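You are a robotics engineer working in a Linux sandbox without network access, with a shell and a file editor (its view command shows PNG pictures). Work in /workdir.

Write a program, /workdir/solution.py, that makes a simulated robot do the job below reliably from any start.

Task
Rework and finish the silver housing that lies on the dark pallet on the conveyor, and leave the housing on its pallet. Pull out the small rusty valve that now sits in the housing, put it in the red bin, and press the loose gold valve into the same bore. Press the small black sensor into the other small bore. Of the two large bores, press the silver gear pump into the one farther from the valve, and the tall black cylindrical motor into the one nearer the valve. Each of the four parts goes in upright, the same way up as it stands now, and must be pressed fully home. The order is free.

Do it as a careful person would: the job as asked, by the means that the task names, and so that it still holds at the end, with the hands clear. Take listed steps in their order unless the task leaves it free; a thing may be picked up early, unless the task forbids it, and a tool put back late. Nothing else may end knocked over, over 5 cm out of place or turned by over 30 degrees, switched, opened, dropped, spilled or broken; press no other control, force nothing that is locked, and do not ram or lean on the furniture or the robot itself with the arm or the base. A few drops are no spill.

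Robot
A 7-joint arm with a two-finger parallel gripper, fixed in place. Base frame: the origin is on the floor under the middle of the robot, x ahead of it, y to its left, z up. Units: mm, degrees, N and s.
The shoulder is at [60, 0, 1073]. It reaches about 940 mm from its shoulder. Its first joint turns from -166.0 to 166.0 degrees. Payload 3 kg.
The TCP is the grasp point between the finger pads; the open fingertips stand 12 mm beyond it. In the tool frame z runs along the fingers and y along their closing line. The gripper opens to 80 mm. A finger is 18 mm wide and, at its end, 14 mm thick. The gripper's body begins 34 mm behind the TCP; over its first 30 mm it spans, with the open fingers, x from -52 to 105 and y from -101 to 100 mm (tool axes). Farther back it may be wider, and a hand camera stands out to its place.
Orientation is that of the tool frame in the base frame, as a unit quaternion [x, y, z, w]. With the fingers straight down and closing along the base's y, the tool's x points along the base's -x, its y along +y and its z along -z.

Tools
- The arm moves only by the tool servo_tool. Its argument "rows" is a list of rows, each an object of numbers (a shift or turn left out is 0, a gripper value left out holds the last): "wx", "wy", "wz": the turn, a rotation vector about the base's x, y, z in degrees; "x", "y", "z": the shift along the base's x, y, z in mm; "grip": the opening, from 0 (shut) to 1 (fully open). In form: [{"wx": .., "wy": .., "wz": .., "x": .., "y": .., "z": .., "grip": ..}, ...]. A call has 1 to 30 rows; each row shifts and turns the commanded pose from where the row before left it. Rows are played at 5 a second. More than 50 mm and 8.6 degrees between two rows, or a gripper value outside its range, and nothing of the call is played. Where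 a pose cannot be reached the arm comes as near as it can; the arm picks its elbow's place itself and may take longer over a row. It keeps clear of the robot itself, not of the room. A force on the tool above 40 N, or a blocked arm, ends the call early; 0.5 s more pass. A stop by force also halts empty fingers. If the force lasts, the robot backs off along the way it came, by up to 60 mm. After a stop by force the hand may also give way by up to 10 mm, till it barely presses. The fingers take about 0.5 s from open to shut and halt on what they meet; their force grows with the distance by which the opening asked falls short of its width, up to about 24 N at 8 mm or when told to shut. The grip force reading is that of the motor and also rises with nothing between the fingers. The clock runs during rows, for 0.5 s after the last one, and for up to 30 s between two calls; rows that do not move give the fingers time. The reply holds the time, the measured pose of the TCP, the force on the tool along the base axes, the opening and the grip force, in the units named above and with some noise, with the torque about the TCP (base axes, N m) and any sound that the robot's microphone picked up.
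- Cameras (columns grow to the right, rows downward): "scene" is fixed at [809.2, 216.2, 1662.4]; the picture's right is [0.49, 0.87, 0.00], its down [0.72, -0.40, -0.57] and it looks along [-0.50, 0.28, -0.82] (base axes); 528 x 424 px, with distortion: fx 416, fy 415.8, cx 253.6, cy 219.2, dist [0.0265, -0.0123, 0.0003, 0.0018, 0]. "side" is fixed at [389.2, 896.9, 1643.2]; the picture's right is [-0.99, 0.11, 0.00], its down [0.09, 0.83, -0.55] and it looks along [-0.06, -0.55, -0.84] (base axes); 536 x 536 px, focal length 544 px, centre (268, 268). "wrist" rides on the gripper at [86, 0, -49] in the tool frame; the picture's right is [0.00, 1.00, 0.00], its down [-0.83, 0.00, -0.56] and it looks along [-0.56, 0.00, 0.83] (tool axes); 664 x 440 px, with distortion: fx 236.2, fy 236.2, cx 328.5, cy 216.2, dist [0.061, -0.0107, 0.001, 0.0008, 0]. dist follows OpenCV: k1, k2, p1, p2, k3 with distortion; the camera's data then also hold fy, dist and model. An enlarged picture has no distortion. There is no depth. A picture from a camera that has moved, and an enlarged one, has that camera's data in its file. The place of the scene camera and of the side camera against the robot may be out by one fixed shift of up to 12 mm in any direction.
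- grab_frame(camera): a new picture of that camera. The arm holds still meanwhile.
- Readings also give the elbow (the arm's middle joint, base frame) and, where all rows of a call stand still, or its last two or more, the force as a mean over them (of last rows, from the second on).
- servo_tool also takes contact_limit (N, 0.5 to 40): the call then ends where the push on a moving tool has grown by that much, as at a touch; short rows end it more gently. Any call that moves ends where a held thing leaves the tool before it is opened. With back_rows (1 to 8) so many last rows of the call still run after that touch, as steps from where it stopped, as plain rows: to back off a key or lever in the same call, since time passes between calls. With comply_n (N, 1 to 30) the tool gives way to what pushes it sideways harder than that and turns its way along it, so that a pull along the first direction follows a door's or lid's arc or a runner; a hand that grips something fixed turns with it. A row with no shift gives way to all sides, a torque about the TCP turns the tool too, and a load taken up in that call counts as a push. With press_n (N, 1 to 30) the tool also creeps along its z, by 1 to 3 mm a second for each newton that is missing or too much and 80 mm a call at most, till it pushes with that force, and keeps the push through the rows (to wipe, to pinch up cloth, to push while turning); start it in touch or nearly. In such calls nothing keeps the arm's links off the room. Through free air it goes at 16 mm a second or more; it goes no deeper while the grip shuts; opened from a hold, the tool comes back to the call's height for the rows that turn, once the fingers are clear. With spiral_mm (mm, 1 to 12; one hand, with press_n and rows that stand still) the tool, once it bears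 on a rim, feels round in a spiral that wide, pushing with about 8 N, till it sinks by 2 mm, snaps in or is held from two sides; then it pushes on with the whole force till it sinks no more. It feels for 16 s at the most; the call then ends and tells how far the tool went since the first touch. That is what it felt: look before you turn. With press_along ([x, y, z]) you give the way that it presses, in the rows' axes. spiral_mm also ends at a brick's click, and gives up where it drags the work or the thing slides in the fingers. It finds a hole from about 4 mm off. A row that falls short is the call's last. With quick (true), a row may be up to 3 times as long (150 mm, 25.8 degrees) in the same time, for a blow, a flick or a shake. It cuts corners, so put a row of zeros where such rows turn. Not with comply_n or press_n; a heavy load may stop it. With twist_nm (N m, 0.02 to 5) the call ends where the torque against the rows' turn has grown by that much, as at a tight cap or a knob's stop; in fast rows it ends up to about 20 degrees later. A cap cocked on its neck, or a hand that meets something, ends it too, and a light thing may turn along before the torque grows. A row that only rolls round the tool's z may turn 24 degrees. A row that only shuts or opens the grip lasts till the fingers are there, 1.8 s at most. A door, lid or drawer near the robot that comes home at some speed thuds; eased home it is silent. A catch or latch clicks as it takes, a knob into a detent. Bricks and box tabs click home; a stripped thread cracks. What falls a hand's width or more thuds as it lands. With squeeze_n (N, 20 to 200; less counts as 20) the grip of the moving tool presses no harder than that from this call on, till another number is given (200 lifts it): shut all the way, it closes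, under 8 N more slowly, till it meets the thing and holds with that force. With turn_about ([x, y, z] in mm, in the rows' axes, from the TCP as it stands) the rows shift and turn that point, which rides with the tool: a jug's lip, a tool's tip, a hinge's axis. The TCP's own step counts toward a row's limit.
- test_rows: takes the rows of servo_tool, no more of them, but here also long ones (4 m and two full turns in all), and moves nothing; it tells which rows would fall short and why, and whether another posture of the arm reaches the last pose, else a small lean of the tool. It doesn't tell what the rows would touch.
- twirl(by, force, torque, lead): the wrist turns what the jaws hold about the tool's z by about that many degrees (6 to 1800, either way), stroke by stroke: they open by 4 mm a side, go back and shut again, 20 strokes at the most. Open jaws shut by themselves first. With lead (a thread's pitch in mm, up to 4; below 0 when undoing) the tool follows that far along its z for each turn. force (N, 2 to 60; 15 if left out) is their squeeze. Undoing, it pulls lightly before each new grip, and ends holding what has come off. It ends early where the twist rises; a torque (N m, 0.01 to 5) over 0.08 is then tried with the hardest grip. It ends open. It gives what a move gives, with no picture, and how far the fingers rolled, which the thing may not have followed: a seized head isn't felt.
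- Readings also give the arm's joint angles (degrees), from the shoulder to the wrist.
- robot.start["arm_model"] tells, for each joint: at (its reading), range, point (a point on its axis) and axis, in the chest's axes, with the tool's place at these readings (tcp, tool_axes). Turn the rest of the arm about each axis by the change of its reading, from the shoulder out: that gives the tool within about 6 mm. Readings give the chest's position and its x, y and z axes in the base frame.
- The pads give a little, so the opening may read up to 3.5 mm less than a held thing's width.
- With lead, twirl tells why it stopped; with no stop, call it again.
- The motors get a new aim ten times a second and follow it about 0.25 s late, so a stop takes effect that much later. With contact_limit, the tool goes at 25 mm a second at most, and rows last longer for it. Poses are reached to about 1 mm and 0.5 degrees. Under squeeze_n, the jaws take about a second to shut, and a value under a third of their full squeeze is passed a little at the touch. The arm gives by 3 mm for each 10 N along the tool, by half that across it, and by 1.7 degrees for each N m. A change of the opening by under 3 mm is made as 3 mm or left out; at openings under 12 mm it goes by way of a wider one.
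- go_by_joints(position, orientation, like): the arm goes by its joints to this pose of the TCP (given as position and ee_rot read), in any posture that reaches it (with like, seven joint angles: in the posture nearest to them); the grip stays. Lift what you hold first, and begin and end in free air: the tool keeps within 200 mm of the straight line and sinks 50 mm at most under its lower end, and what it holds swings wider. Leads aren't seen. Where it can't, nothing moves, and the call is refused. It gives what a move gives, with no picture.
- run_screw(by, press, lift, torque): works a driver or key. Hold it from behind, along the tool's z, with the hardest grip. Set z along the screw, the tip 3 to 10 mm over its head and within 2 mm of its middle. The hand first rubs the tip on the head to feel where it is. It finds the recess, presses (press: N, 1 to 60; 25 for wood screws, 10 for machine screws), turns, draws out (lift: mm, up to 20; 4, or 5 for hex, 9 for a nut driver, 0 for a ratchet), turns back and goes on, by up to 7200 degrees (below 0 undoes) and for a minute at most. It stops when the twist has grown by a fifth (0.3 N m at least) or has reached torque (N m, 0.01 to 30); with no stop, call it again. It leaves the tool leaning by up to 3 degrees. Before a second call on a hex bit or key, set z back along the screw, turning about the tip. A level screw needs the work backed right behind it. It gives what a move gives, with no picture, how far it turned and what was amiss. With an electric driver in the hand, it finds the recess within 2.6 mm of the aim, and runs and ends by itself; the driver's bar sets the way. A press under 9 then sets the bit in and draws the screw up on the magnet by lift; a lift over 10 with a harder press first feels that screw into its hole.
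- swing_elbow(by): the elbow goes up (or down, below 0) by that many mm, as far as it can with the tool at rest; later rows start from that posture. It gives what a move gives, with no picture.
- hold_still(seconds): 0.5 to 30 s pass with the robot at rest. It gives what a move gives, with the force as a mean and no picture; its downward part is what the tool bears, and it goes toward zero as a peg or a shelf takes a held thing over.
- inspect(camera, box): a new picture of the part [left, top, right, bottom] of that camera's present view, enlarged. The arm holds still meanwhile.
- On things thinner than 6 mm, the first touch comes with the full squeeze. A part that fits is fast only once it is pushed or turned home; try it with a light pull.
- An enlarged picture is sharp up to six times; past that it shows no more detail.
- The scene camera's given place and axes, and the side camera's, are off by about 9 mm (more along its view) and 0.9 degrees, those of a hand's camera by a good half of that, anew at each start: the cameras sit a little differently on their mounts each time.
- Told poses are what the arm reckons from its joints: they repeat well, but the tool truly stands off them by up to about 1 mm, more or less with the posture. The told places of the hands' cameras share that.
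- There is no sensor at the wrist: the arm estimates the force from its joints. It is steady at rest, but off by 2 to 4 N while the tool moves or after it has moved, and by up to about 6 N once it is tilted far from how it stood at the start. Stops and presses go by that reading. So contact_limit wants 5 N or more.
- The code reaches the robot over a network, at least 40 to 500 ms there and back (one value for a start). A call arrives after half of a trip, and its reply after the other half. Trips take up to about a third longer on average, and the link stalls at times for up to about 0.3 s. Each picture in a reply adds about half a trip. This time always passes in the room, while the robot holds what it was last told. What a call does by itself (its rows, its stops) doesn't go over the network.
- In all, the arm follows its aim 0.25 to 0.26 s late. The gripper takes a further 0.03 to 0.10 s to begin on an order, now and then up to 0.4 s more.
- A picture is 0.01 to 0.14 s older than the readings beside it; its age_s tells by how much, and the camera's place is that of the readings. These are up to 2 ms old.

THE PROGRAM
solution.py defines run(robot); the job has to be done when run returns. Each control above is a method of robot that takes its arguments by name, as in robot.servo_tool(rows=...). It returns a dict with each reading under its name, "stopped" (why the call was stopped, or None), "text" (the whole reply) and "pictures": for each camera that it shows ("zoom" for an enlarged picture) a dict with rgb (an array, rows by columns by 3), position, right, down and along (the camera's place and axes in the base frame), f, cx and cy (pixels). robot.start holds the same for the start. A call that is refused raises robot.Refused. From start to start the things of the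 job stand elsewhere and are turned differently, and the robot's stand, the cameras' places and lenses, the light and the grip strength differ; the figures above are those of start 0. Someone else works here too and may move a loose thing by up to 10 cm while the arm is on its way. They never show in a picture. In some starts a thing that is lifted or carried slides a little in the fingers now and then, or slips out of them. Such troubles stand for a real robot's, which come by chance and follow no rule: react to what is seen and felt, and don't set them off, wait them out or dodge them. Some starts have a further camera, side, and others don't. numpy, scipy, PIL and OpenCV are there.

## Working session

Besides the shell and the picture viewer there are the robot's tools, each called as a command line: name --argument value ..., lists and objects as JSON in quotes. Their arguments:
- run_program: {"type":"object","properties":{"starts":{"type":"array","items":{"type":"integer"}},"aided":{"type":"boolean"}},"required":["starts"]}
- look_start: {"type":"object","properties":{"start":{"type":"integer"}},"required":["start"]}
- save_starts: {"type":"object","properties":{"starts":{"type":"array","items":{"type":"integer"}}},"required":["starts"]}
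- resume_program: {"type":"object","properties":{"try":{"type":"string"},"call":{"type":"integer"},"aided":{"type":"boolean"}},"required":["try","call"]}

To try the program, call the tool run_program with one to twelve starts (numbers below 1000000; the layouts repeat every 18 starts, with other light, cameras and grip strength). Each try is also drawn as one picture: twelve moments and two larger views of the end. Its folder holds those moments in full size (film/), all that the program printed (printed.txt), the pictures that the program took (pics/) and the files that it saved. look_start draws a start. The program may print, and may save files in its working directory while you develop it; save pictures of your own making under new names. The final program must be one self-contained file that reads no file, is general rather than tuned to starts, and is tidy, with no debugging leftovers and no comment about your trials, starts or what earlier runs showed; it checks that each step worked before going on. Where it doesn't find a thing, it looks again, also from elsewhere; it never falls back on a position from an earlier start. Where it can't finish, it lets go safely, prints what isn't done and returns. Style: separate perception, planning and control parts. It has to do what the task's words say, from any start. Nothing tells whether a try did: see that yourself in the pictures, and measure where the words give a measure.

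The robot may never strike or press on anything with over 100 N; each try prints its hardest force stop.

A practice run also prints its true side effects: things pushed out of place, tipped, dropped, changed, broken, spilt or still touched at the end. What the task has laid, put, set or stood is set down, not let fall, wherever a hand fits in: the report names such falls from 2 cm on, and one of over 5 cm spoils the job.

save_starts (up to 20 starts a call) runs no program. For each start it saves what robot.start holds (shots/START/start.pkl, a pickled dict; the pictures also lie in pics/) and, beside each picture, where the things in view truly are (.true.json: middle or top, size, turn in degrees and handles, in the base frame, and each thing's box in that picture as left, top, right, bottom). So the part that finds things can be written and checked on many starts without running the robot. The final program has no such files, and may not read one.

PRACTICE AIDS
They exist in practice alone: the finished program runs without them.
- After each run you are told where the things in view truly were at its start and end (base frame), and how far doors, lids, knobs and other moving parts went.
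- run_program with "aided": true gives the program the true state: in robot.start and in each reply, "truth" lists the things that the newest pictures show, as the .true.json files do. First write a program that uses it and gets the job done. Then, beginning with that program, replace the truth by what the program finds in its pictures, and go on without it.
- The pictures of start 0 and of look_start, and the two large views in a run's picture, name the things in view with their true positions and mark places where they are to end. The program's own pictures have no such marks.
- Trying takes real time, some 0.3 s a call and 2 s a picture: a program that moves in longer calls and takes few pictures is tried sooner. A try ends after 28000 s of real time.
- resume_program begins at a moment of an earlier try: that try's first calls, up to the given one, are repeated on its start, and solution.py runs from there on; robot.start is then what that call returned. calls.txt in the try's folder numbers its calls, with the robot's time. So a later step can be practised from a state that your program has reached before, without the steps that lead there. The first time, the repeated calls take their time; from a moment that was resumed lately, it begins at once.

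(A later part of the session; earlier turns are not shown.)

```bash
cd /workdir; cat src/a_model.py
```

```text
"""Reworks a hydraulic housing: swaps its valve and fits the sensor, the pump and the motor.

The file has five parts: geometry and models, perception, planning, control and the job.
Lengths are in mm, angles in degrees and forces in N. A pose is a 4 x 4 matrix.
"""
import heapq
import itertools
from collections import Counter
from contextlib import suppress
from dataclasses import dataclass, field, replace
from functools import cached_property, lru_cache

import cv2
import numpy as np
from scipy.fft import fft2, ifft2
from scipy.optimize import least_squares, minimize
from scipy.spatial import ConvexHull
from scipy.spatial.transform import Rotation

# ======================================================================================
# Geometry and models
# ======================================================================================

UP = np.array([0.0, 0.0, 1.0])


def pose(position=(0, 0, 0), turn=(0, 0, 0)):
    """The pose with this origin, turned by this rotation vector."""
    result = np.eye(4)
    result[:3, :3] = Rotation.from_rotvec(np.array(turn, float), degrees=True).as_matrix()
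    result[:3, 3] = position
    return result


def upright(position, yaw=0.0):
    return pose(position, (0, 0, yaw))


def carry(frame, points):
    return np.asarray(points, float) @ frame[:3, :3].T + frame[:3, 3]


def inverse(frame):
    return np.linalg.inv(frame)


def shifted(frame, by):
    result = frame.copy()
    result[:3, 3] += by
    return result


def at_height(frame, z):
    return shifted(frame, UP * (z - frame[2, 3]))


def turned(frame, pivot, turn):
    """The pose turned about this point by this rotation vector."""
    return pose(pivot, turn) @ shifted(frame, -pivot)


def gap(first, second):
    return float(np.linalg.norm(first[:3, 3] - second[:3, 3]))


def bearing(vector):
    return float(np.degrees(np.arctan2(vector[1], vector[0])))


def yaw_of(frame):
    return bearing(frame[:3, 0])


def lean_of(frame):
    return float(np.degrees(np.arccos(np.clip(frame[2, 2], -1, 1))))


def stands(frame):
    return lean_of(frame) < 6


def turn_between(start, end):
    return Rotation.from_matrix(end[:3, :3] @ start[:3, :3].T).as_rotvec(degrees=True)


def wrap(angle, low=-180.0):
    return (angle - low) % 360.0 + low


def ring(radius, z, sides=24, centre=(0, 0)):
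    angle = np.arange(sides) * 2 * np.pi / sides
    return np.c_[centre[0] + radius * np.cos(angle), centre[1] + radius * np.sin(angle),
                 np.full(sides, z)]


def cylinder(radius, bottom, top, sides=24, centre=(0, 0)):
    return np.vstack([ring(radius, bottom, sides, centre), ring(radius, top, sides, centre)])


def block(xs, ys, zs):
    return np.array(list(itertools.product(xs, ys, zs)), float)


def bevelled_block(half_x, half_y, bottom, top, bevel):
    x, y = (-half_x, half_x), (-half_y, half_y)
    inner_x, inner_y = (bevel - half_x, half_x - bevel), (bevel - half_y, half_y - bevel)
    inner_z = (bottom + bevel, top - bevel)
    return np.vstack([block(x, inner_y, inner_z), block(inner_x, y, inner_z),
                      block(inner_x, inner_y, (bottom, top))])


def hexagon(radius, bottom, top, bevel):
    return np.vstack([cylinder(radius - bevel, bottom, top, 6),
                      cylinder(radius, bottom + bevel, top - bevel, 6)])


def surface_points(solids, spacing):
    """Points spread over the faces of convex solids, with all their corners."""
    points = []
    for corners in solids:
        for triangle in corners[ConvexHull(corners).simplices]:
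            count = int(np.linalg.norm(np.ptp(triangle, axis=0)) / spacing) + 2
            shares = block(*[np.linspace(0, 1, count)] * 2, (0,))
            shares[:, 2] = 1 - shares.sum(1)
            points.append(shares[shares[:, 2] > -1e-9] @ triangle)
    points = np.vstack(points)
    _, kept = np.unique(np.round(points / spacing), axis=0, return_index=True)
    return np.vstack([points[kept], *solids])


class Shape:
    """How a thing looks that is made of convex solids, each given by its corners."""

    CREASE = np.cos(np.radians(25))

    def __init__(self, *solids, spacing=1.5):
        self.corners = np.vstack(solids)
        self.middle = UP * self.corners[:, 2].max() / 2
        self.planes, samples = [], []
        for corners in solids:
            hull = ConvexHull(corners)
            self.planes.append(np.unique(hull.equations.round(5), axis=0))
            samples.extend(self._edge_samples(hull, spacing))
        self.points, self.tangents, self.left, self.right = map(np.array, zip(*samples))
        self.creased = (self.left * self.right).sum(1) < self.CREASE

    @staticmethod
    def _edge_samples(hull, spacing):
        normals = hull.equations[:, :3]
        for facet, neighbours in enumerate(hull.neighbors):
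            for corner, other in enumerate(neighbours):
                if other > facet and normals[facet] @ normals[other] < 0.9999:
                    start, end = hull.points[np.delete(hull.simplices[facet], corner)]
                    length = np.linalg.norm(end - start)
                    count = max(1, int(length / spacing))
                    for share in (np.arange(count) + 0.5) / count:
                        yield (start + share * (end - start), (end - start) / length,
                               normals[facet], normals[other])

    def hides(self, points, eye):
        """Which of the points lie behind the shape as seen from the eye (shape's frame)."""
        hidden = np.zeros(len(points), bool)
        for planes in self.planes:
            outside = points @ planes[:, :3].T + planes[:, 3] + 0.2
            rate = (eye - points) @ planes[:, :3].T
            share = -outside / np.where(np.abs(rate) < 1e-9, 1e-9, rate)
            enters = np.where(rate < 0, share, 0).max(1).clip(0)
            leaves = np.where(rate >= 0, share, 1).min(1).clip(None, 1)
            hidden |= enters < leaves
        return hidden

    def outline(self, eye):
        """Points and tangents of the creases and silhouettes that show from the eye."""
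        sight = eye - self.points
        left, right = (sight * self.left).sum(1) > 0, (sight * self.right).sum(1) > 0
        shows = np.flatnonzero((left != right) | (left & self.creased))
        shows = shows[~self.hides(self.points[shows], eye)]
        return self.points[shows], self.tangents[shows]

    def layers(self):
        """The level edges that show from above, as (height, points, tangents) for each height."""
        points, tangents = self.outline(1e4 * UP)
        heights = np.where(np.abs(tangents[:, 2]) < 0.1, np.round(points[:, 2]), np.nan)
        groups = [heights == height for height in np.unique(heights[np.isfinite(heights)])]
        return [(points[group, 2].mean(), points[group], tangents[group]) for group in groups]


class Rims(Shape):
    """The ring faces of the housing's bores: its only edges that are matched."""

    def __init__(self, bores):
        super().__init__(*[cylinder(bore.outer, 0, RIM_HEIGHT, centre=bore.centre)
                           for bore in bores], spacing=50)
        circles = [(bore.centre, radius) for bore in bores for radius in (bore.inner, bore.outer)]
        self.points = np.vstack([ring(radius, RIM_HEIGHT, int(3 * radius), centre)
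                                 for centre, radius in circles])
        self.tangents = np.vstack([np.cross(UP, ring(1, 0, int(3 * radius)))
                                   for _, radius in circles])
        self.rim_corners = self.corners[self.corners[:, 2] > 0][::3]

    def outline(self, eye):
        return self.points, self.tangents


@dataclass(frozen=True)
class Bore:
    """A bore in the housing's frame, whose origin is the middle of the housing's underside."""
    centre: tuple
    inner: float
    outer: float


@dataclass(frozen=True, eq=False)
class Part:
    """A part in its own frame: the origin is the middle of its foot, and z is its axis."""
    name: str
    shape: Shape
    stem_radius: float
    radius: float          # of the head, which is all that stands above the stem
    height: float
    period: float          # it looks alike after this turn about its axis
    closings: range        # the directions along which the fingers may close on it
    width: float           # between the fingers
    tip_heights: tuple     # how far over its foot the fingertips may end, best first
    stations: tuple        # where along its axis it may be taken when it lies, best first

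    @property
    def opening(self):
        return min(round(2 * self.radius + 12), FULL_OPENING)

    @cached_property
    def skin(self):
        """Points all over a plain stem and head."""
        stem = cylinder(self.stem_radius, 0, STEM_LENGTH, 12)
        head = cylinder(self.radius, STEM_LENGTH, self.height, 12)
        return surface_points([stem, head], self.radius / 3)

    def middle(self, frame):
        return carry(frame, self.shape.middle)

    def corners(self, frame):
        return carry(frame, self.shape.corners)


RIM_HEIGHT = 50.0
STEM_LENGTH = 28.0
SEAT_HEIGHT = RIM_HEIGHT - STEM_LENGTH
SMALL_BORES = (Bore((58.0, -34.0), 9.2, 14.0), Bore((0.0, -36.0), 9.2, 14.0))
LARGE_BORES = (Bore((-45.0, 5.0), 21.2, 29.9), Bore((35.0, 18.0), 18.2, 26.9))
HOUSING = Rims(SMALL_BORES + LARGE_BORES)

VALVE_SHAPE = Shape(cylinder(7, 0, 28), cylinder(7.5, 8, 10), cylinder(7.5, 21.3, 23.3),
                    hexagon(11.55, 28, 42.8, 1.2), cylinder(3, 42, 43), spacing=1.0)
SENSOR_SHAPE = Shape(cylinder(6.8, 0, 29), cylinder(7.4, 17.5, 19.3),
                     bevelled_block(11, 10, 28.5, 48.6, 4), hexagon(4.9, 48.6, 52.5, 0.9),
                     bevelled_block(6, 4, 35, 43.5, 1.2) + (0, -10, 0), spacing=1.0)
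PUMP_SHAPE = Shape(cylinder(19, 0, 28), cylinder(19.4, 11.5, 14),
                   np.vstack([cylinder(30.9, 29.3, 35.1), ring(29.7, 36.5)]),
                   bevelled_block(25, 22, 36.6, 72.5, 8), cylinder(12, 72, 74),
                   hexagon(7.5, 74, 81.9, 1.4),
                   *[cylinder(3.4, 71, 74.5, 16, (x, y)) for x in (-16, 16) for y in (-13, 13)])
MOTOR_SHAPE = Shape(cylinder(16, 0, 28), cylinder(30.8, 28, 39.7), cylinder(28.8, 39.7, 97.3),
                    np.vstack([cylinder(29.3, 97.3, 107), ring(26.5, 113.3)]),
                    cylinder(11, 113.3, 118.5), hexagon(7.5, 118.5, 126.2, 0.7), spacing=2.5)

VALVE = Part("gold valve", VALVE_SHAPE, stem_radius=7, radius=11.6, height=43, period=60,
             closings=range(30, 360, 60), width=20, tip_heights=(30,), stations=(38, 33, 44))
OLD_VALVE = replace(VALVE, name="rusty valve")
SENSOR = Part("sensor", SENSOR_SHAPE, stem_radius=7, radius=14, height=53, period=180,
              closings=range(0, 360, 90), width=21, tip_heights=(30, 36), stations=(40, 45, 34))
PUMP = Part("gear pump", PUMP_SHAPE, stem_radius=19, radius=31, height=82, period=180,
            closings=range(0, 360, 90), width=60, tip_heights=(44, 54), stations=(52, 62))
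MOTOR = Part("motor", MOTOR_SHAPE, stem_radius=16, radius=32, height=127, period=60,
             closings=range(0, 360, 15), width=60, tip_heights=(87, 96), stations=(96, 104, 70))
NEW_PARTS = (VALVE, SENSOR, PUMP, MOTOR)
ALL_PARTS = (MOTOR, PUMP, SENSOR, OLD_VALVE, VALVE)

# The bin's frame has its origin in the middle of its underside and its low front towards -x.
BIN_SOLID = np.vstack([block((-85, 85), (-55, 55), (0, 40)), block((-50, 85), (-55, 55), (78,))])
BIN = Shape(BIN_SOLID, spacing=4)
BIN_WALLS = Shape(BIN_SOLID * (1, 0.02, 1) + (0, 52, 0), BIN_SOLID * (1, 0.02, 1) - (0, 52, 0),
                  block((82, 85), (-55, 55), (0, 78)), block((-85, -82), (-55, 55), (0, 40)),
                  spacing=200)
BIN_FLOOR = 3.5

# The hand, in the tool's frame.
FULL_OPENING = 80.0
FINGERTIP = 12.0
FINGER_HALF_WIDTH = 9.0
HAND_CAMERA = np.array([86.0, 0.0, -49.0])
PALM = 34.0                # the hand's body begins this far behind the TCP
HAND_BODY = (np.vstack([block((-33, 33), (-95, 95), (-PALM,)),
                        block((-33, 33), (-102, 102), (-110, -44))]),
             block((-53, -29), (-25, 25), (-82, -45)), block((78, 108), (-15, 15), (-84, -49)),
             block((28, 85), (-6, 6), (-100, -68)))
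WRIST = (cylinder(46, -200, -105, 12), cylinder(56, -280, -160, 12))


def fingers(opening):
    """The solids of both fingers: a pad, a shank and a slide each."""
    half = opening / 2
    pad = block((-9, 9), (half, half + 14), (-8, FINGERTIP))
    shank = np.vstack([block((-9, 9), (half + 1, half + 15), (-8,)),
                       block((-10.5, 10.5), (half + 1, half + 27), (-PALM, -24))])
    slide = block((-19, 19), (half + 1, half + 27), (-PALM, -23))
    return [solid * (1, side, 1) for solid in (pad, shank, slide) for side in (1, -1)]


@dataclass(frozen=True)
class Column:
    """An upright obstacle over a rectangle that is widened all round by `rounding`."""
    frame: np.ndarray
    half: tuple
    top: float
    rounding: float = 0.0
    bottom: float = -1e4


def slab(frame, xs, ys, top, bottom=-1e4):
    """The column between these limits in an upright frame."""
    middle = frame @ pose((np.mean(xs), np.mean(ys), 0))
    return Column(middle, (np.ptp(xs) / 2, np.ptp(ys) / 2), frame[2, 3] + top, 0.0,
                  frame[2, 3] + bottom)


def footprint(part, frame):
    """The column that a standing or fallen part takes up."""
    top = part.corners(frame)[:, 2].max()
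    half_length = part.height / 2 * np.linalg.norm(frame[:2, 2])
    if half_length < 0.13 * part.height:
        return Column(upright(part.middle(frame)), (half_length, 0), top, part.radius)
    middle = upright(part.middle(frame), bearing(frame[:3, 2]))
    return Column(middle, (half_length + part.radius * abs(frame[2, 2]), part.radius), top)


# The conveyor's frame has its origin under the housing, x along the line and y away from the robot.
USUAL_HEIGHTS = (876, 836, 916, 796, 956)       # of the pallet's top, in the order searched
PALLET_HALF = (120, 125)
PALLET = Shape(block((-119, 119), (-124, 124), (-16, -2)), spacing=300)
TRAY_DEPTH = 66
LINE = (-2000, 2000)


@dataclass
class World:
    """Where things were last seen. A part that is held or lost is not among `parts`."""
    housing: np.ndarray
    parts: dict = field(default_factory=dict)
    bin: np.ndarray = None
    bores: dict = field(default_factory=dict)
    last_rest: dict = field(default_factory=dict)      # of the parts that are held or lost
    pressed: set = field(default_factory=set)

    @property
    def conveyor(self):
        place, yaw = self.housing[:3, 3], yaw_of(self.housing)
        return upright(place, yaw + 90 * round(wrap(bearing(place) - 90 - yaw) / 90))

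    def way_to_bin(self):
        return carry(inverse(self.conveyor), self.bin[:3, 3])[0]

    def seat(self, bore):
        """The pose of a part that is home in this bore."""
        return self.housing @ pose((*bore.centre, SEAT_HEIGHT))

    def assign_bores(self, valve_bore):
        nearer, farther = sorted(LARGE_BORES, key=lambda bore: gap(self.seat(bore),
                                                                   self.seat(valve_bore)))
        other, = (bore for bore in SMALL_BORES if bore != valve_bore)
        self.bores = {OLD_VALVE: valve_bore, VALVE: valve_bore, SENSOR: other, PUMP: farther,
                      MOTOR: nearer}

    def in_bore(self, part):
        if part not in self.parts or part not in self.bores:
            return False
        foot = self.parts[part][:3, 3] - self.seat(self.bores[part])[:3, 3]
        return (np.linalg.norm(foot[:2]) < 5 and foot[2] < STEM_LENGTH - 5
                and lean_of(self.parts[part]) < 15)

    def in_bin(self, part):
        if part not in self.parts or self.bin is None:
            return False
        middle = carry(inverse(self.bin), part.middle(self.parts[part]))
        return all(np.abs(middle) < (82, 52, 40))

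    def is_seated(self, frame):
        return any(gap(frame, self.seat(bore)) < 10 for bore in SMALL_BORES + LARGE_BORES)

    def is_taken(self, point):
        """Whether a known part is at this point."""
        return any(np.linalg.norm(part.middle(frame) - point) < part.radius
                   for part, frame in self.parts.items())

    def is_done(self, part):
        return self.in_bin(part) if part is OLD_VALVE else part in self.pressed

    def missing(self):
        return [part for part in ALL_PARTS if part not in self.parts]

    def waiting(self):
        return [part for part in (OLD_VALVE, *NEW_PARTS)
                if self.bores and part in self.parts and not self.is_done(part)]

    def remove(self, part):
        self.last_rest[part] = self.parts.pop(part)
        self.pressed.discard(part)

    def supports(self):
        """The level tops on which a thing can rest, the pallet first."""
        line = self.conveyor
        x, y = PALLET_HALF
        tops = (((-95, 95), -TRAY_DEPTH), ((-130, -95), -16), ((-163, -130), 0), ((95, 130), -16),
                ((130, 163), 0), ((163, 400), -17))
        return [slab(line, (-x, x), (-y, y), 0), slab(self.housing, (-85, 85), (-55, 55), 22),
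                *(slab(line, LINE, across, top) for across, top in tops)]

    def fixtures(self):
        """All that stands on the conveyor besides the parts."""
        columns = self.supports() + [slab(self.housing, (-100, 100), (-72, 72), 12)]
        columns += [Column(self.seat(bore), (0, 0), self.housing[2, 3] + RIM_HEIGHT, bore.outer)
                    for bore in SMALL_BORES + LARGE_BORES]
        if self.bin is not None:
            columns += [slab(self.bin, (-85, 85), (-55, -50), 78),
                        slab(self.bin, (-85, 85), (50, 55), 78),
                        slab(self.bin, (80, 85), (-55, 55), 78),
                        slab(self.bin, (-85, -80), (-55, 55), 42)]
        return columns

    def machinery(self):
        """What rises behind the conveyor or hangs over it."""
        line = self.conveyor
        return [slab(line, LINE, (240, 1000), 1000), slab(line, (170, 2000), (195, 1000), 1000),
                slab(line, (270, 360), (100, 200), 1000, 330),
                slab(line, (300, 600), (135, 200), 1000, 70)]

    def obstacles(self, but=None):
        return self.fixtures() + [footprint(part, frame) for part, frame in self.parts.items()
                                  if part is not but]

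    def blockers(self, but=None):
        """The shapes that may hide a thing, with their poses."""
        shapes = [(part.shape, frame) for part, frame in self.parts.items() if part is not but]
        if but is HOUSING:
            return shapes
        shapes += [(HOUSING, self.housing), (PALLET, self.conveyor)]
        return shapes if self.bin is None else shapes + [(BIN_WALLS, self.bin)]


class Setback(Exception):
    """A step did not go as planned; the job goes on from a fresh look."""


class OutOfReach(Setback):
    """The arm does not get somewhere from its present posture."""


class NoRoom(Setback):
    """A part cannot be handled while the others are where they are."""
```

```bash
cd /workdir; cat src/b_percept.py
```

```text
# ======================================================================================
# Perception: from pictures to poses
# ======================================================================================

LIKELY = 0.3               # edge support that bears out a known pose,
SURE = 0.4                 # ... from which a new one counts as seen,
CERTAIN = 0.5              # ... and from which no better one is looked for
# How far a fitted pose may stray from its guess: three shifts, then three turns.
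RESTING = np.array([3, 3, 0.01, 0.01, 0.01, 8])
TUMBLED = np.array([4, 4, 4, 10, 10, 10])
MOUNT_ERROR = np.array([5, 5, 12, 0.7, 0.7, 0.7])
NO_SHIFT = np.zeros((1, 3))


def nudge(step):
    return pose(step[:3], step[3:6])


def level_shifts(reach, step):
    return block(*[np.arange(-reach, reach + step / 2, step)] * 2, (0,))


def camera_pose(picture):
    result = np.eye(4)
    result[:3] = np.column_stack([picture[key] for key in ("right", "down", "along", "position")])
    return result


def edge_directions(image, blur):
    """The image's edges as a complex field: twice their normal's angle, saturating in size."""
    smooth = cv2.GaussianBlur(image, (0, 0), blur)
    gradient = cv2.Sobel(smooth, cv2.CV_32F, 1, 0) + 1j * cv2.Sobel(smooth, cv2.CV_32F, 0, 1)
    energy = (np.abs(gradient) ** 2).sum(2)
    floor = max(4 * np.median(energy[energy > 0]) if energy.any() else 0, 0.05 / blur ** 2)
    return ((gradient ** 2).sum(2) / (energy + floor)).astype(np.complex64)


class Lens:
    """A camera's geometry. `mount` corrects its told pose; `blockers` may stand in its way."""

    def __init__(self, picture, told, mount, blockers=()):
        self.size = np.array(picture["rgb"].shape[1::-1])
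        self.focal = np.array([picture["f"], picture.get("fy", picture["f"])])
        self.centre = np.array([picture["cx"], picture["cy"]])
        self.distortion = np.array(picture.get("dist", np.zeros(5)), float)
        self.told, self.mount, self.blockers = told, mount, blockers

    @property
    def camera(self):
        return self.told @ self.mount

    @property
    def eye(self):
        return self.camera[:3, 3]

    def project(self, points, mount=None):
        camera = self.camera if mount is None else self.told @ mount
        local = (np.asarray(points, float) - camera[:3, 3]) @ camera[:3, :3]
        x, y = np.moveaxis(np.clip(local[..., :2] / local[..., 2:].clip(1), -1.7, 1.7), -1, 0)
        k1, k2, p1, p2, k3 = self.distortion
        r2 = x * x + y * y
        radial = 1 + r2 * (k1 + r2 * (k2 + r2 * k3))
        bent = np.stack([x * radial + 2 * p1 * x * y + p2 * (r2 + 2 * x * x),
                         y * radial + p1 * (r2 + 2 * y * y) + 2 * p2 * x * y], -1)
        return self.centre + self.focal * bent

    def on_level(self, pixel, z):
        """The point at height z that shows at this pixel."""
        flat = ((np.array(pixel, float) - self.centre) / self.focal).reshape(1, 1, 2)
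        ray = self.camera[:3, :3] @ np.append(cv2.undistortPoints(flat, np.eye(3),
                                                                  self.distortion), 1)
        return self.eye + ray * (z - self.eye[2]) / min(ray[2], -0.1)

    def scale(self, point):
        """Pixels per mm at this point."""
        return self.focal[0] / max((point - self.eye) @ self.camera[:3, 2], 20)

    def shows(self, pixels):
        return ((pixels > 2) & (pixels < self.size - 3)).all(-1)

    def outline(self, shape, frame, others=()):
        """The shape's edge points that show here (shape's frame), their pixels and normals."""
        points, tangents = shape.outline(carry(inverse(frame), self.eye))
        placed = carry(frame, points)
        pixels = self.project(placed)
        along = self.project(carry(frame, points + 0.1 * tangents)) - pixels
        length = np.linalg.norm(along, axis=1)
        keep = self.shows(pixels) & (length > 0.03 * self.scale(frame[:3, 3]))
        for blocker, place in (*self.blockers, *others):
            back = inverse(place)
            keep &= ~blocker.hides(carry(back, placed), carry(back, self.eye))
        return points[keep], pixels[keep], along[keep, ::-1] * (-1, 1) / length[keep, None]

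    def share_in_view(self, shape, frame, others=()):
        whole, _ = shape.outline(carry(inverse(frame), self.eye))
        return len(self.outline(shape, frame, others)[0]) / max(len(whole), 1)


class View(Lens):
    """A picture with the geometry of its camera."""

    def __init__(self, picture, mount, blockers=()):
        super().__init__(picture, camera_pose(picture), mount, blockers)
        self.rgb = picture["rgb"]
        self.tones = np.log(self.rgb.astype(np.float32) + 25)
        self._fields = {}

    @cached_property
    def smooth(self):
        return cv2.GaussianBlur(self.tones, (0, 0), 0.9)

    def edges(self, blur):
        blur = max(0.8, round(2 * blur) / 2)
        if blur not in self._fields:
            self._fields[blur] = edge_directions(self.tones, blur)
        return self._fields[blur]

    def edges_near(self, pixels, normals, reach):
        """For each pixel the best edge within reach along its normal, and whether there is one."""
        steps = np.arange(-np.ceil(reach) - 1, np.ceil(reach) + 1.1, 0.5)
        profile = 0
        for aside in (-1.5, 0, 1.5):
            start = pixels + aside * normals[:, ::-1] * (-1, 1)
            line = (start[:, None] + steps[:, None] * normals[:, None]).astype(np.float32)
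            profile = profile + cv2.remap(self.smooth, line, None, cv2.INTER_LINEAR,
                                          borderMode=cv2.BORDER_REPLICATE) / 3
        slope = 2 * np.linalg.norm(np.gradient(profile, axis=1), axis=2)
        peaks = (slope[:, 1:-1] >= slope[:, :-2]) & (slope[:, 1:-1] > slope[:, 2:])
        merit = peaks * np.sqrt(slope[:, 1:-1]) * np.exp(-0.5 * (steps[1:-1] / reach) ** 2)
        best = merit.argmax(1) + 1
        found = (merit.max(1) > 0) & (slope[np.arange(len(pixels)), best] > 0.03)
        return pixels + steps[best, None] * normals, found

    def level_edges(self, grid):
        """The picture's edges as they lie on a level grid of points, and where that is in view."""
        pixels = self.project(grid).astype(np.float32)
        cell = self.scale(grid[len(grid) // 2, len(grid) // 2]) * (grid[0, 1, 0] - grid[0, 0, 0])
        image = cv2.GaussianBlur(self.tones, (0, 0), 0.4 * cell) if cell > 1.2 else self.tones
        flat = cv2.remap(image, pixels, None, cv2.INTER_LINEAR, borderMode=cv2.BORDER_REPLICATE)
        shown = self.shows(pixels)
        return edge_directions(flat * shown[..., None], 1.0) * shown, shown

    def red_patches(self):
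        """The convex outlines of the red patches, largest first."""
        red, green, blue = np.moveaxis(cv2.blur(self.rgb.astype(np.float32), (3, 3)), 2, 0)
        mask = (red > 1.6 * np.maximum(green, blue) + 10) & (green < 1.35 * blue + 8)
        mask = cv2.morphologyEx(mask.astype(np.uint8), cv2.MORPH_CLOSE, np.ones((7, 7)))
        contours, _ = cv2.findContours(mask, cv2.RETR_EXTERNAL, cv2.CHAIN_APPROX_SIMPLE)
        hulls = [cv2.convexHull(contour)[:, 0].astype(np.float32) for contour in contours]
        return sorted((hull for hull in hulls if cv2.contourArea(hull) > 200),
                      key=cv2.contourArea, reverse=True)


def edge_support(shape, frame, views, others=(), blur=0.2, shifts=NO_SHIFT):
    """How well the pictures' edges bear out the pose after each shift: 0 by chance, 1 at best."""
    total, count = np.zeros(len(shifts)), 0
    for view in views:
        points, _, normals = view.outline(shape, frame, others)
        pixels = view.project(carry(frame, points) + shifts[:, None])
        column, row = np.moveaxis(np.clip(pixels.round(), 0, view.size - 1).astype(int), -1, 0)
        edges = view.edges(blur * view.scale(frame[:3, 3]))[row, column]
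        total += (edges * (normals[:, 0] - 1j * normals[:, 1]) ** 2).real.sum(1)
        count += len(points)
    return total / max(count, 60)


def best_guess(shape, frames, shifts, views, others=(), blur=0.6):
    """Of these poses, each moved by each shift, the one that the pictures bear out best."""
    scores = np.array([edge_support(shape, frame, views, others, blur, shifts) for frame in frames])
    frame, shift = np.unravel_index(scores.argmax(), scores.shape)
    return shifted(frames[frame], shifts[shift])


def fit_edges(shape, views, state, spread, others=(), reaches=(1.5, 1.0, 0.6, 0.4)):
    """Draws the shape's edges onto the pictures' edges, looking ever less far for them.

    `state` makes the shape's pose and a camera mount (None: as it is) of a vector, whose
    entries are expected to lie within `spread` of zero. Returns the best state.
    """
    vector = np.zeros(len(spread))
    for reach in reaches:
        frame, mount = state(vector)
        matches = []
        for view in views:
            view.mount = view.mount if mount is None else mount
            points, pixels, normals = view.outline(shape, frame, others)
            if len(points):
                scale = view.scale(carry(frame, points.mean(0)))
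                targets, found = view.edges_near(pixels, normals, max(reach * scale, 1.2))
                matches.append((view, points[found], targets[found], normals[found] / scale))
        if not matches:
            break

        def misses(trial):
            place, camera = state(trial)
            return np.concatenate([
                ((view.project(carry(place, points), camera) - targets) * normals).sum(1)
                for view, points, targets, normals in matches])

        miss = misses(vector)
        slopes = np.column_stack([(misses(vector + 0.01 * unit) - miss) / 0.01
                                  for unit in np.eye(len(vector))])
        step = np.zeros(len(vector))
        for _ in range(6):
            weighted = slopes.T / (1 + ((miss + slopes @ step) / (0.4 * reach)) ** 2)
            step = -np.linalg.solve(weighted @ slopes + np.diag(spread ** -2.0),
                                    weighted @ miss + vector * spread ** -2.0)
        vector = vector + step
    return state(vector)


def fit_pose(shape, guess, views, spread, others=(), blur=0.2):
    """The pose near the guess that the pictures show, after its edge support."""
    def state(step):
        return shifted(turned(guess, middle, step[3:]), step[:3]), None

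    middle = carry(guess, shape.middle)
    frame, _ = fit_edges(shape, views, state, spread, others, np.array([7, 5, 3, 2]) * blur)
    return edge_support(shape, frame, views, others, blur)[0], frame


def match_layers(layers, views, centre, half, yaws, step, count=1, allowed=None):
    """Searches a level square for a pattern of level edges. Gives the best (score, pose) pairs."""
    axis = np.arange(-half, half + step / 2, step)
    grid = np.stack([*np.meshgrid(axis, axis), np.zeros((len(axis),) * 2)], -1) + centre
    size = cv2.getOptimalDFTSize(len(axis) + int(90 / step))
    spectra = []
    for height, _, _ in layers:
        edges, seen = zip(*[view.level_edges(grid + height * UP) for view in views])
        edges = sum(edges) / np.maximum(sum(seen), min(len(views), 1.5))
        spectra.append(fft2(edges.astype(np.complex64), (size, size)))
    best, best_yaw = np.full(grid.shape[:2], -1.0), np.zeros(grid.shape[:2])
    for yaw in yaws:
        spin, product = np.exp(1j * np.radians(yaw)), 0
        for spectrum, (_, points, tangents) in zip(spectra, layers):
            spots = (points[:, 0] + 1j * points[:, 1]) * spin / step
            kernel = np.zeros((size, size), np.complex64)
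            np.add.at(kernel, (spots.imag.round().astype(int), spots.real.round().astype(int)),
                      -((tangents[:, 0] + 1j * tangents[:, 1]) * spin) ** 2)
            product = product + spectrum * fft2(kernel).conj()
        score = ifft2(product).real[:len(axis), :len(axis)]
        best_yaw[score > best] = yaw
        best = np.maximum(best, score)
    best /= sum(len(points) for _, points, _ in layers)
    if allowed is not None:
        best *= allowed(grid.reshape(-1, 3)).reshape(best.shape)
    found = []
    for _ in range(count):
        row, column = np.unravel_index(best.argmax(), best.shape)
        found.append((best[row, column], upright(grid[row, column], best_yaw[row, column])))
        cv2.circle(best, (int(column), int(row)), int(12 / step), -1, -1)
    return [(score, frame) for score, frame in found if score > 0.1]


def spot_housing(view, height):
    """Scored guesses at the housing in a wide picture."""
    middle = view.on_level(view.centre, height)
    return match_layers(HOUSING.layers(), [view], middle, 500, range(0, 360, 5), 2.0, 2)


def sight_housing(view, guess):
    """The housing's pose as a closer picture from an uncalibrated camera shows it."""
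    found = [match for rise in range(-45, 46, 15)
             for match in match_layers(HOUSING.layers(), [view], guess[:3, 3] + rise * UP, 150,
                                       range(0, 360, 3), 1.25)]
    _, frame = max(found, key=lambda match: match[0], default=(0, guess))
    for blur in (0.6, 0.3):
        support, frame = fit_pose(HOUSING, frame, [view], np.array([4, 4, 15, 1, 1, 3]), blur=blur)
    return support, upright(frame[:3, 3], yaw_of(frame))


def calibrate(sightings, housing, mount, height_doubt):
    """The housing's pose and the hand camera's mount that agree best with all sightings.

    A sighting is a view with the pixels at which it shows the housing's corners.
    """
    def state(vector):
        return housing @ nudge(vector), mount @ nudge(vector[6:])

    def misses(vector):
        frame, camera = state(vector)
        corners = carry(frame, HOUSING.rim_corners)
        return np.concatenate([vector / spread] + [
            (view.project(corners, camera) - pixels).ravel() / view.scale(frame[:3, 3])
            for view, pixels in sightings])

    spread = np.r_[30, 30, height_doubt, 0.01, 0.01, 5, MOUNT_ERROR]
    rough = least_squares(misses, np.zeros(12), loss="soft_l1").x
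    views = [view for view, _ in sightings]
    frame, camera = fit_edges(HOUSING, views, lambda step: state(rough + step), spread)
    return edge_support(HOUSING, frame, views, blur=0.3)[0], frame, camera


def spot_standing(part, views, centre, allowed):
    """Scored guesses at the part, standing on a level."""
    layers = [layer for layer in part.shape.layers() if layer[0] > part.height - 25]
    return match_layers(layers, views, centre, 220, range(0, part.period, 10), 1.0, 3, allowed)


def sight_part(part, guess, views, others):
    """The part's pose if it rests about as guessed, after its edge support."""
    middle = part.middle(guess)
    spins, ends = (range(0, part.period, 6), (0, 180)) if stands(guess) else ((0, -5, 5), (0,))
    frames = [turned(guess, middle, spin * UP) for spin in spins]
    frame = best_guess(part.shape, frames, level_shifts(6, 0.75), views, others)
    frames = [turned(frame, part.middle(frame), end * UP) for end in ends]
    return max((fit_pose(part.shape, frame, views, RESTING, others) for frame in frames),
               key=lambda fit: fit[0])


def novelty(before, after, blur):
    """Where a picture differs from an earlier one from the same place, from 0 to 1."""
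    near = np.ones((3, 3))
    now = after.smooth - np.median(after.smooth - before.smooth, axis=(0, 1))
    excess = np.maximum(now - cv2.dilate(before.smooth, near), cv2.erode(before.smooth, near) - now)
    return cv2.GaussianBlur((excess.max(2) > 0.1).astype(np.float32), (0, 0), blur)


def spot_changes(part, befores, afters, points):
    """Those of the points at which several pictures have changed, the clearest first."""
    votes = []
    for before, after in zip(befores, afters):
        pixels = after.project(points)
        column, row = np.clip(pixels.round(), 0, after.size - 1).astype(int).T
        votes.append(novelty(before, after, part.height / 5)[row, column] * after.shows(pixels))
    votes = np.sort(votes, axis=0)
    scores = np.sqrt(votes[-1] * votes[-2]) + votes[:-2].sum(0) / 2
    while scores.max() > 0.1:
        best = points[scores.argmax()]
        yield best
        scores[np.linalg.norm(points - best, axis=1) < part.height / 2 + 15] = 0


def attitudes(part):
    """Poses with the part's middle at the origin that cover all the ways in which it can point."""
    for lean in range(0, 181, 15):
        for heading in np.linspace(0, 360, int(23 * np.sin(np.radians(lean))) + 1, endpoint=False):
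            for roll in range(0, part.period, 30):
                yield (pose(turn=heading * UP) @ pose(turn=(0, lean, 0))
                       @ upright(-part.shape.middle, roll))


class Matcher:
    """Scores a pose near a centre in one picture, under many shifts at once."""

    def __init__(self, view, centre, cell, shifts):
        self.view, self.shrink = view, 1 / (cell * view.scale(centre))
        small = cv2.resize(view.tones, None, fx=self.shrink, fy=self.shrink,
                           interpolation=cv2.INTER_AREA)
        self.size = np.array(small.shape[:2]) + 24
        self.spectrum = fft2(edge_directions(small, 0.8), self.size)
        moved = (view.project(centre + shifts) - view.project(centre)) * self.shrink
        self.cells = tuple((moved.round().astype(int)[:, ::-1] % self.size).T)

    def scores(self, shape, frame):
        _, pixels, normals = self.view.outline(shape, frame)
        kernel = np.zeros(self.size, np.complex64)
        np.add.at(kernel, tuple((pixels * self.shrink).astype(int)[:, ::-1].T),
                  (normals[:, 0] + 1j * normals[:, 1]) ** 2)
        return ifft2(self.spectrum * fft2(kernel).conj()).real[self.cells] / max(len(pixels), 60)


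def sight_fallen(part, centre, views, others):
    """The part's pose near this point, however it points, after its edge support."""
    cell, reach = part.height / 32, 20 + part.height / 6
    steps = np.arange(-reach, reach, cell)
    shifts = block(steps, steps, steps[np.abs(steps) < 22])
    matchers = [Matcher(view, centre, cell, shifts) for view in views]
    fits = []
    for attitude in attitudes(part):
        frame = shifted(attitude, centre)
        scores = sum(matcher.scores(part.shape, frame) for matcher in matchers)
        fits.append((scores.max(), shifted(frame, shifts[scores.argmax()])))
    for kept, blur in ((60, cell / 2), (15, cell / 4), (5, 0.2)):
        fits = [fit_pose(part.shape, frame, views, TUMBLED, others, blur)
                for _, frame in heapq.nlargest(kept, fits, key=lambda fit: fit[0])]
    return max(fits, key=lambda fit: fit[0])


def sight_held(part, tool, held, view, others, most_swing):
    """The part's pose in the tool's frame: as before, unless it has clearly slid or swung."""
    def refined(guess):
        frame, _ = fit_edges(
            part.shape, [view],
            lambda step: (tool @ nudge(step) @ guess @ upright((0, 0, 0), step[6]), None), spread,
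            others)
        return edge_support(part.shape, frame, [view], others)[0], inverse(tool) @ frame

    play = most_swing / 12
    spread = np.array([0.3 * play, 0.3, 0.3 * play, 0.2, 0.5 * play, 0.2, 5])
    pinch = carry(held, -held[:3, 2] @ held[:3, 3] * UP)
    frames = [tool @ turned(held, pinch, (0, swing, 0))
              for swing in np.arange(-most_swing, most_swing + 1, 1.5)]
    across = np.cross(tool[:3, 1], UP)
    slides = np.array([down * UP + aside * across for down in np.arange(-26, 7, 0.75)
                       for aside in np.arange(1 - play, play)])
    moved = refined(inverse(tool) @ best_guess(part.shape, frames, slides, [view], others))
    support, _ = refined(held)
    return moved if moved[0] > support + 0.1 else (support, held)


def spot_bin(view, floor):
    """Poses of the bin, standing at this height, that would show as the picture's red patches."""
    def misfit(state, patch):
        pixels = view.project(carry(upright((*state[:2], floor), state[2]), BIN.corners))
        hull = cv2.convexHull(np.clip(pixels, 0, view.size).astype(np.float32))
        shared, _ = cv2.intersectConvexConvex(hull, patch)
        return 1 - shared / (cv2.contourArea(hull) + cv2.contourArea(patch) - shared)

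    for patch in view.red_patches()[:3]:
        middle = view.on_level((patch.min(0) + patch.max(0)) / 2, floor + 45)[:2]
        starts = [np.array([*middle, yaw]) for yaw in range(0, 360, 45)]
        fits = [minimize(misfit, start, (patch,), "Nelder-Mead", tol=0.2,
                         options={"initial_simplex": start + 15 * np.eye(4, 3)})
                for start in starts]
        best = min(fits, key=lambda fit: fit.fun)
        if best.fun < 0.5:
            yield upright((*best.x[:2], floor), best.x[2])


def sight_bin(guess, view, others=()):
    frames = [guess @ upright((0, 0, 0), end + spin) for end in (0, 180) for spin in (-3, 0, 3)]
    frame = best_guess(BIN, frames, level_shifts(9, 1.5), [view], others, blur=1.5)
    return fit_pose(BIN, frame, [view], RESTING, others, blur=0.6)
```

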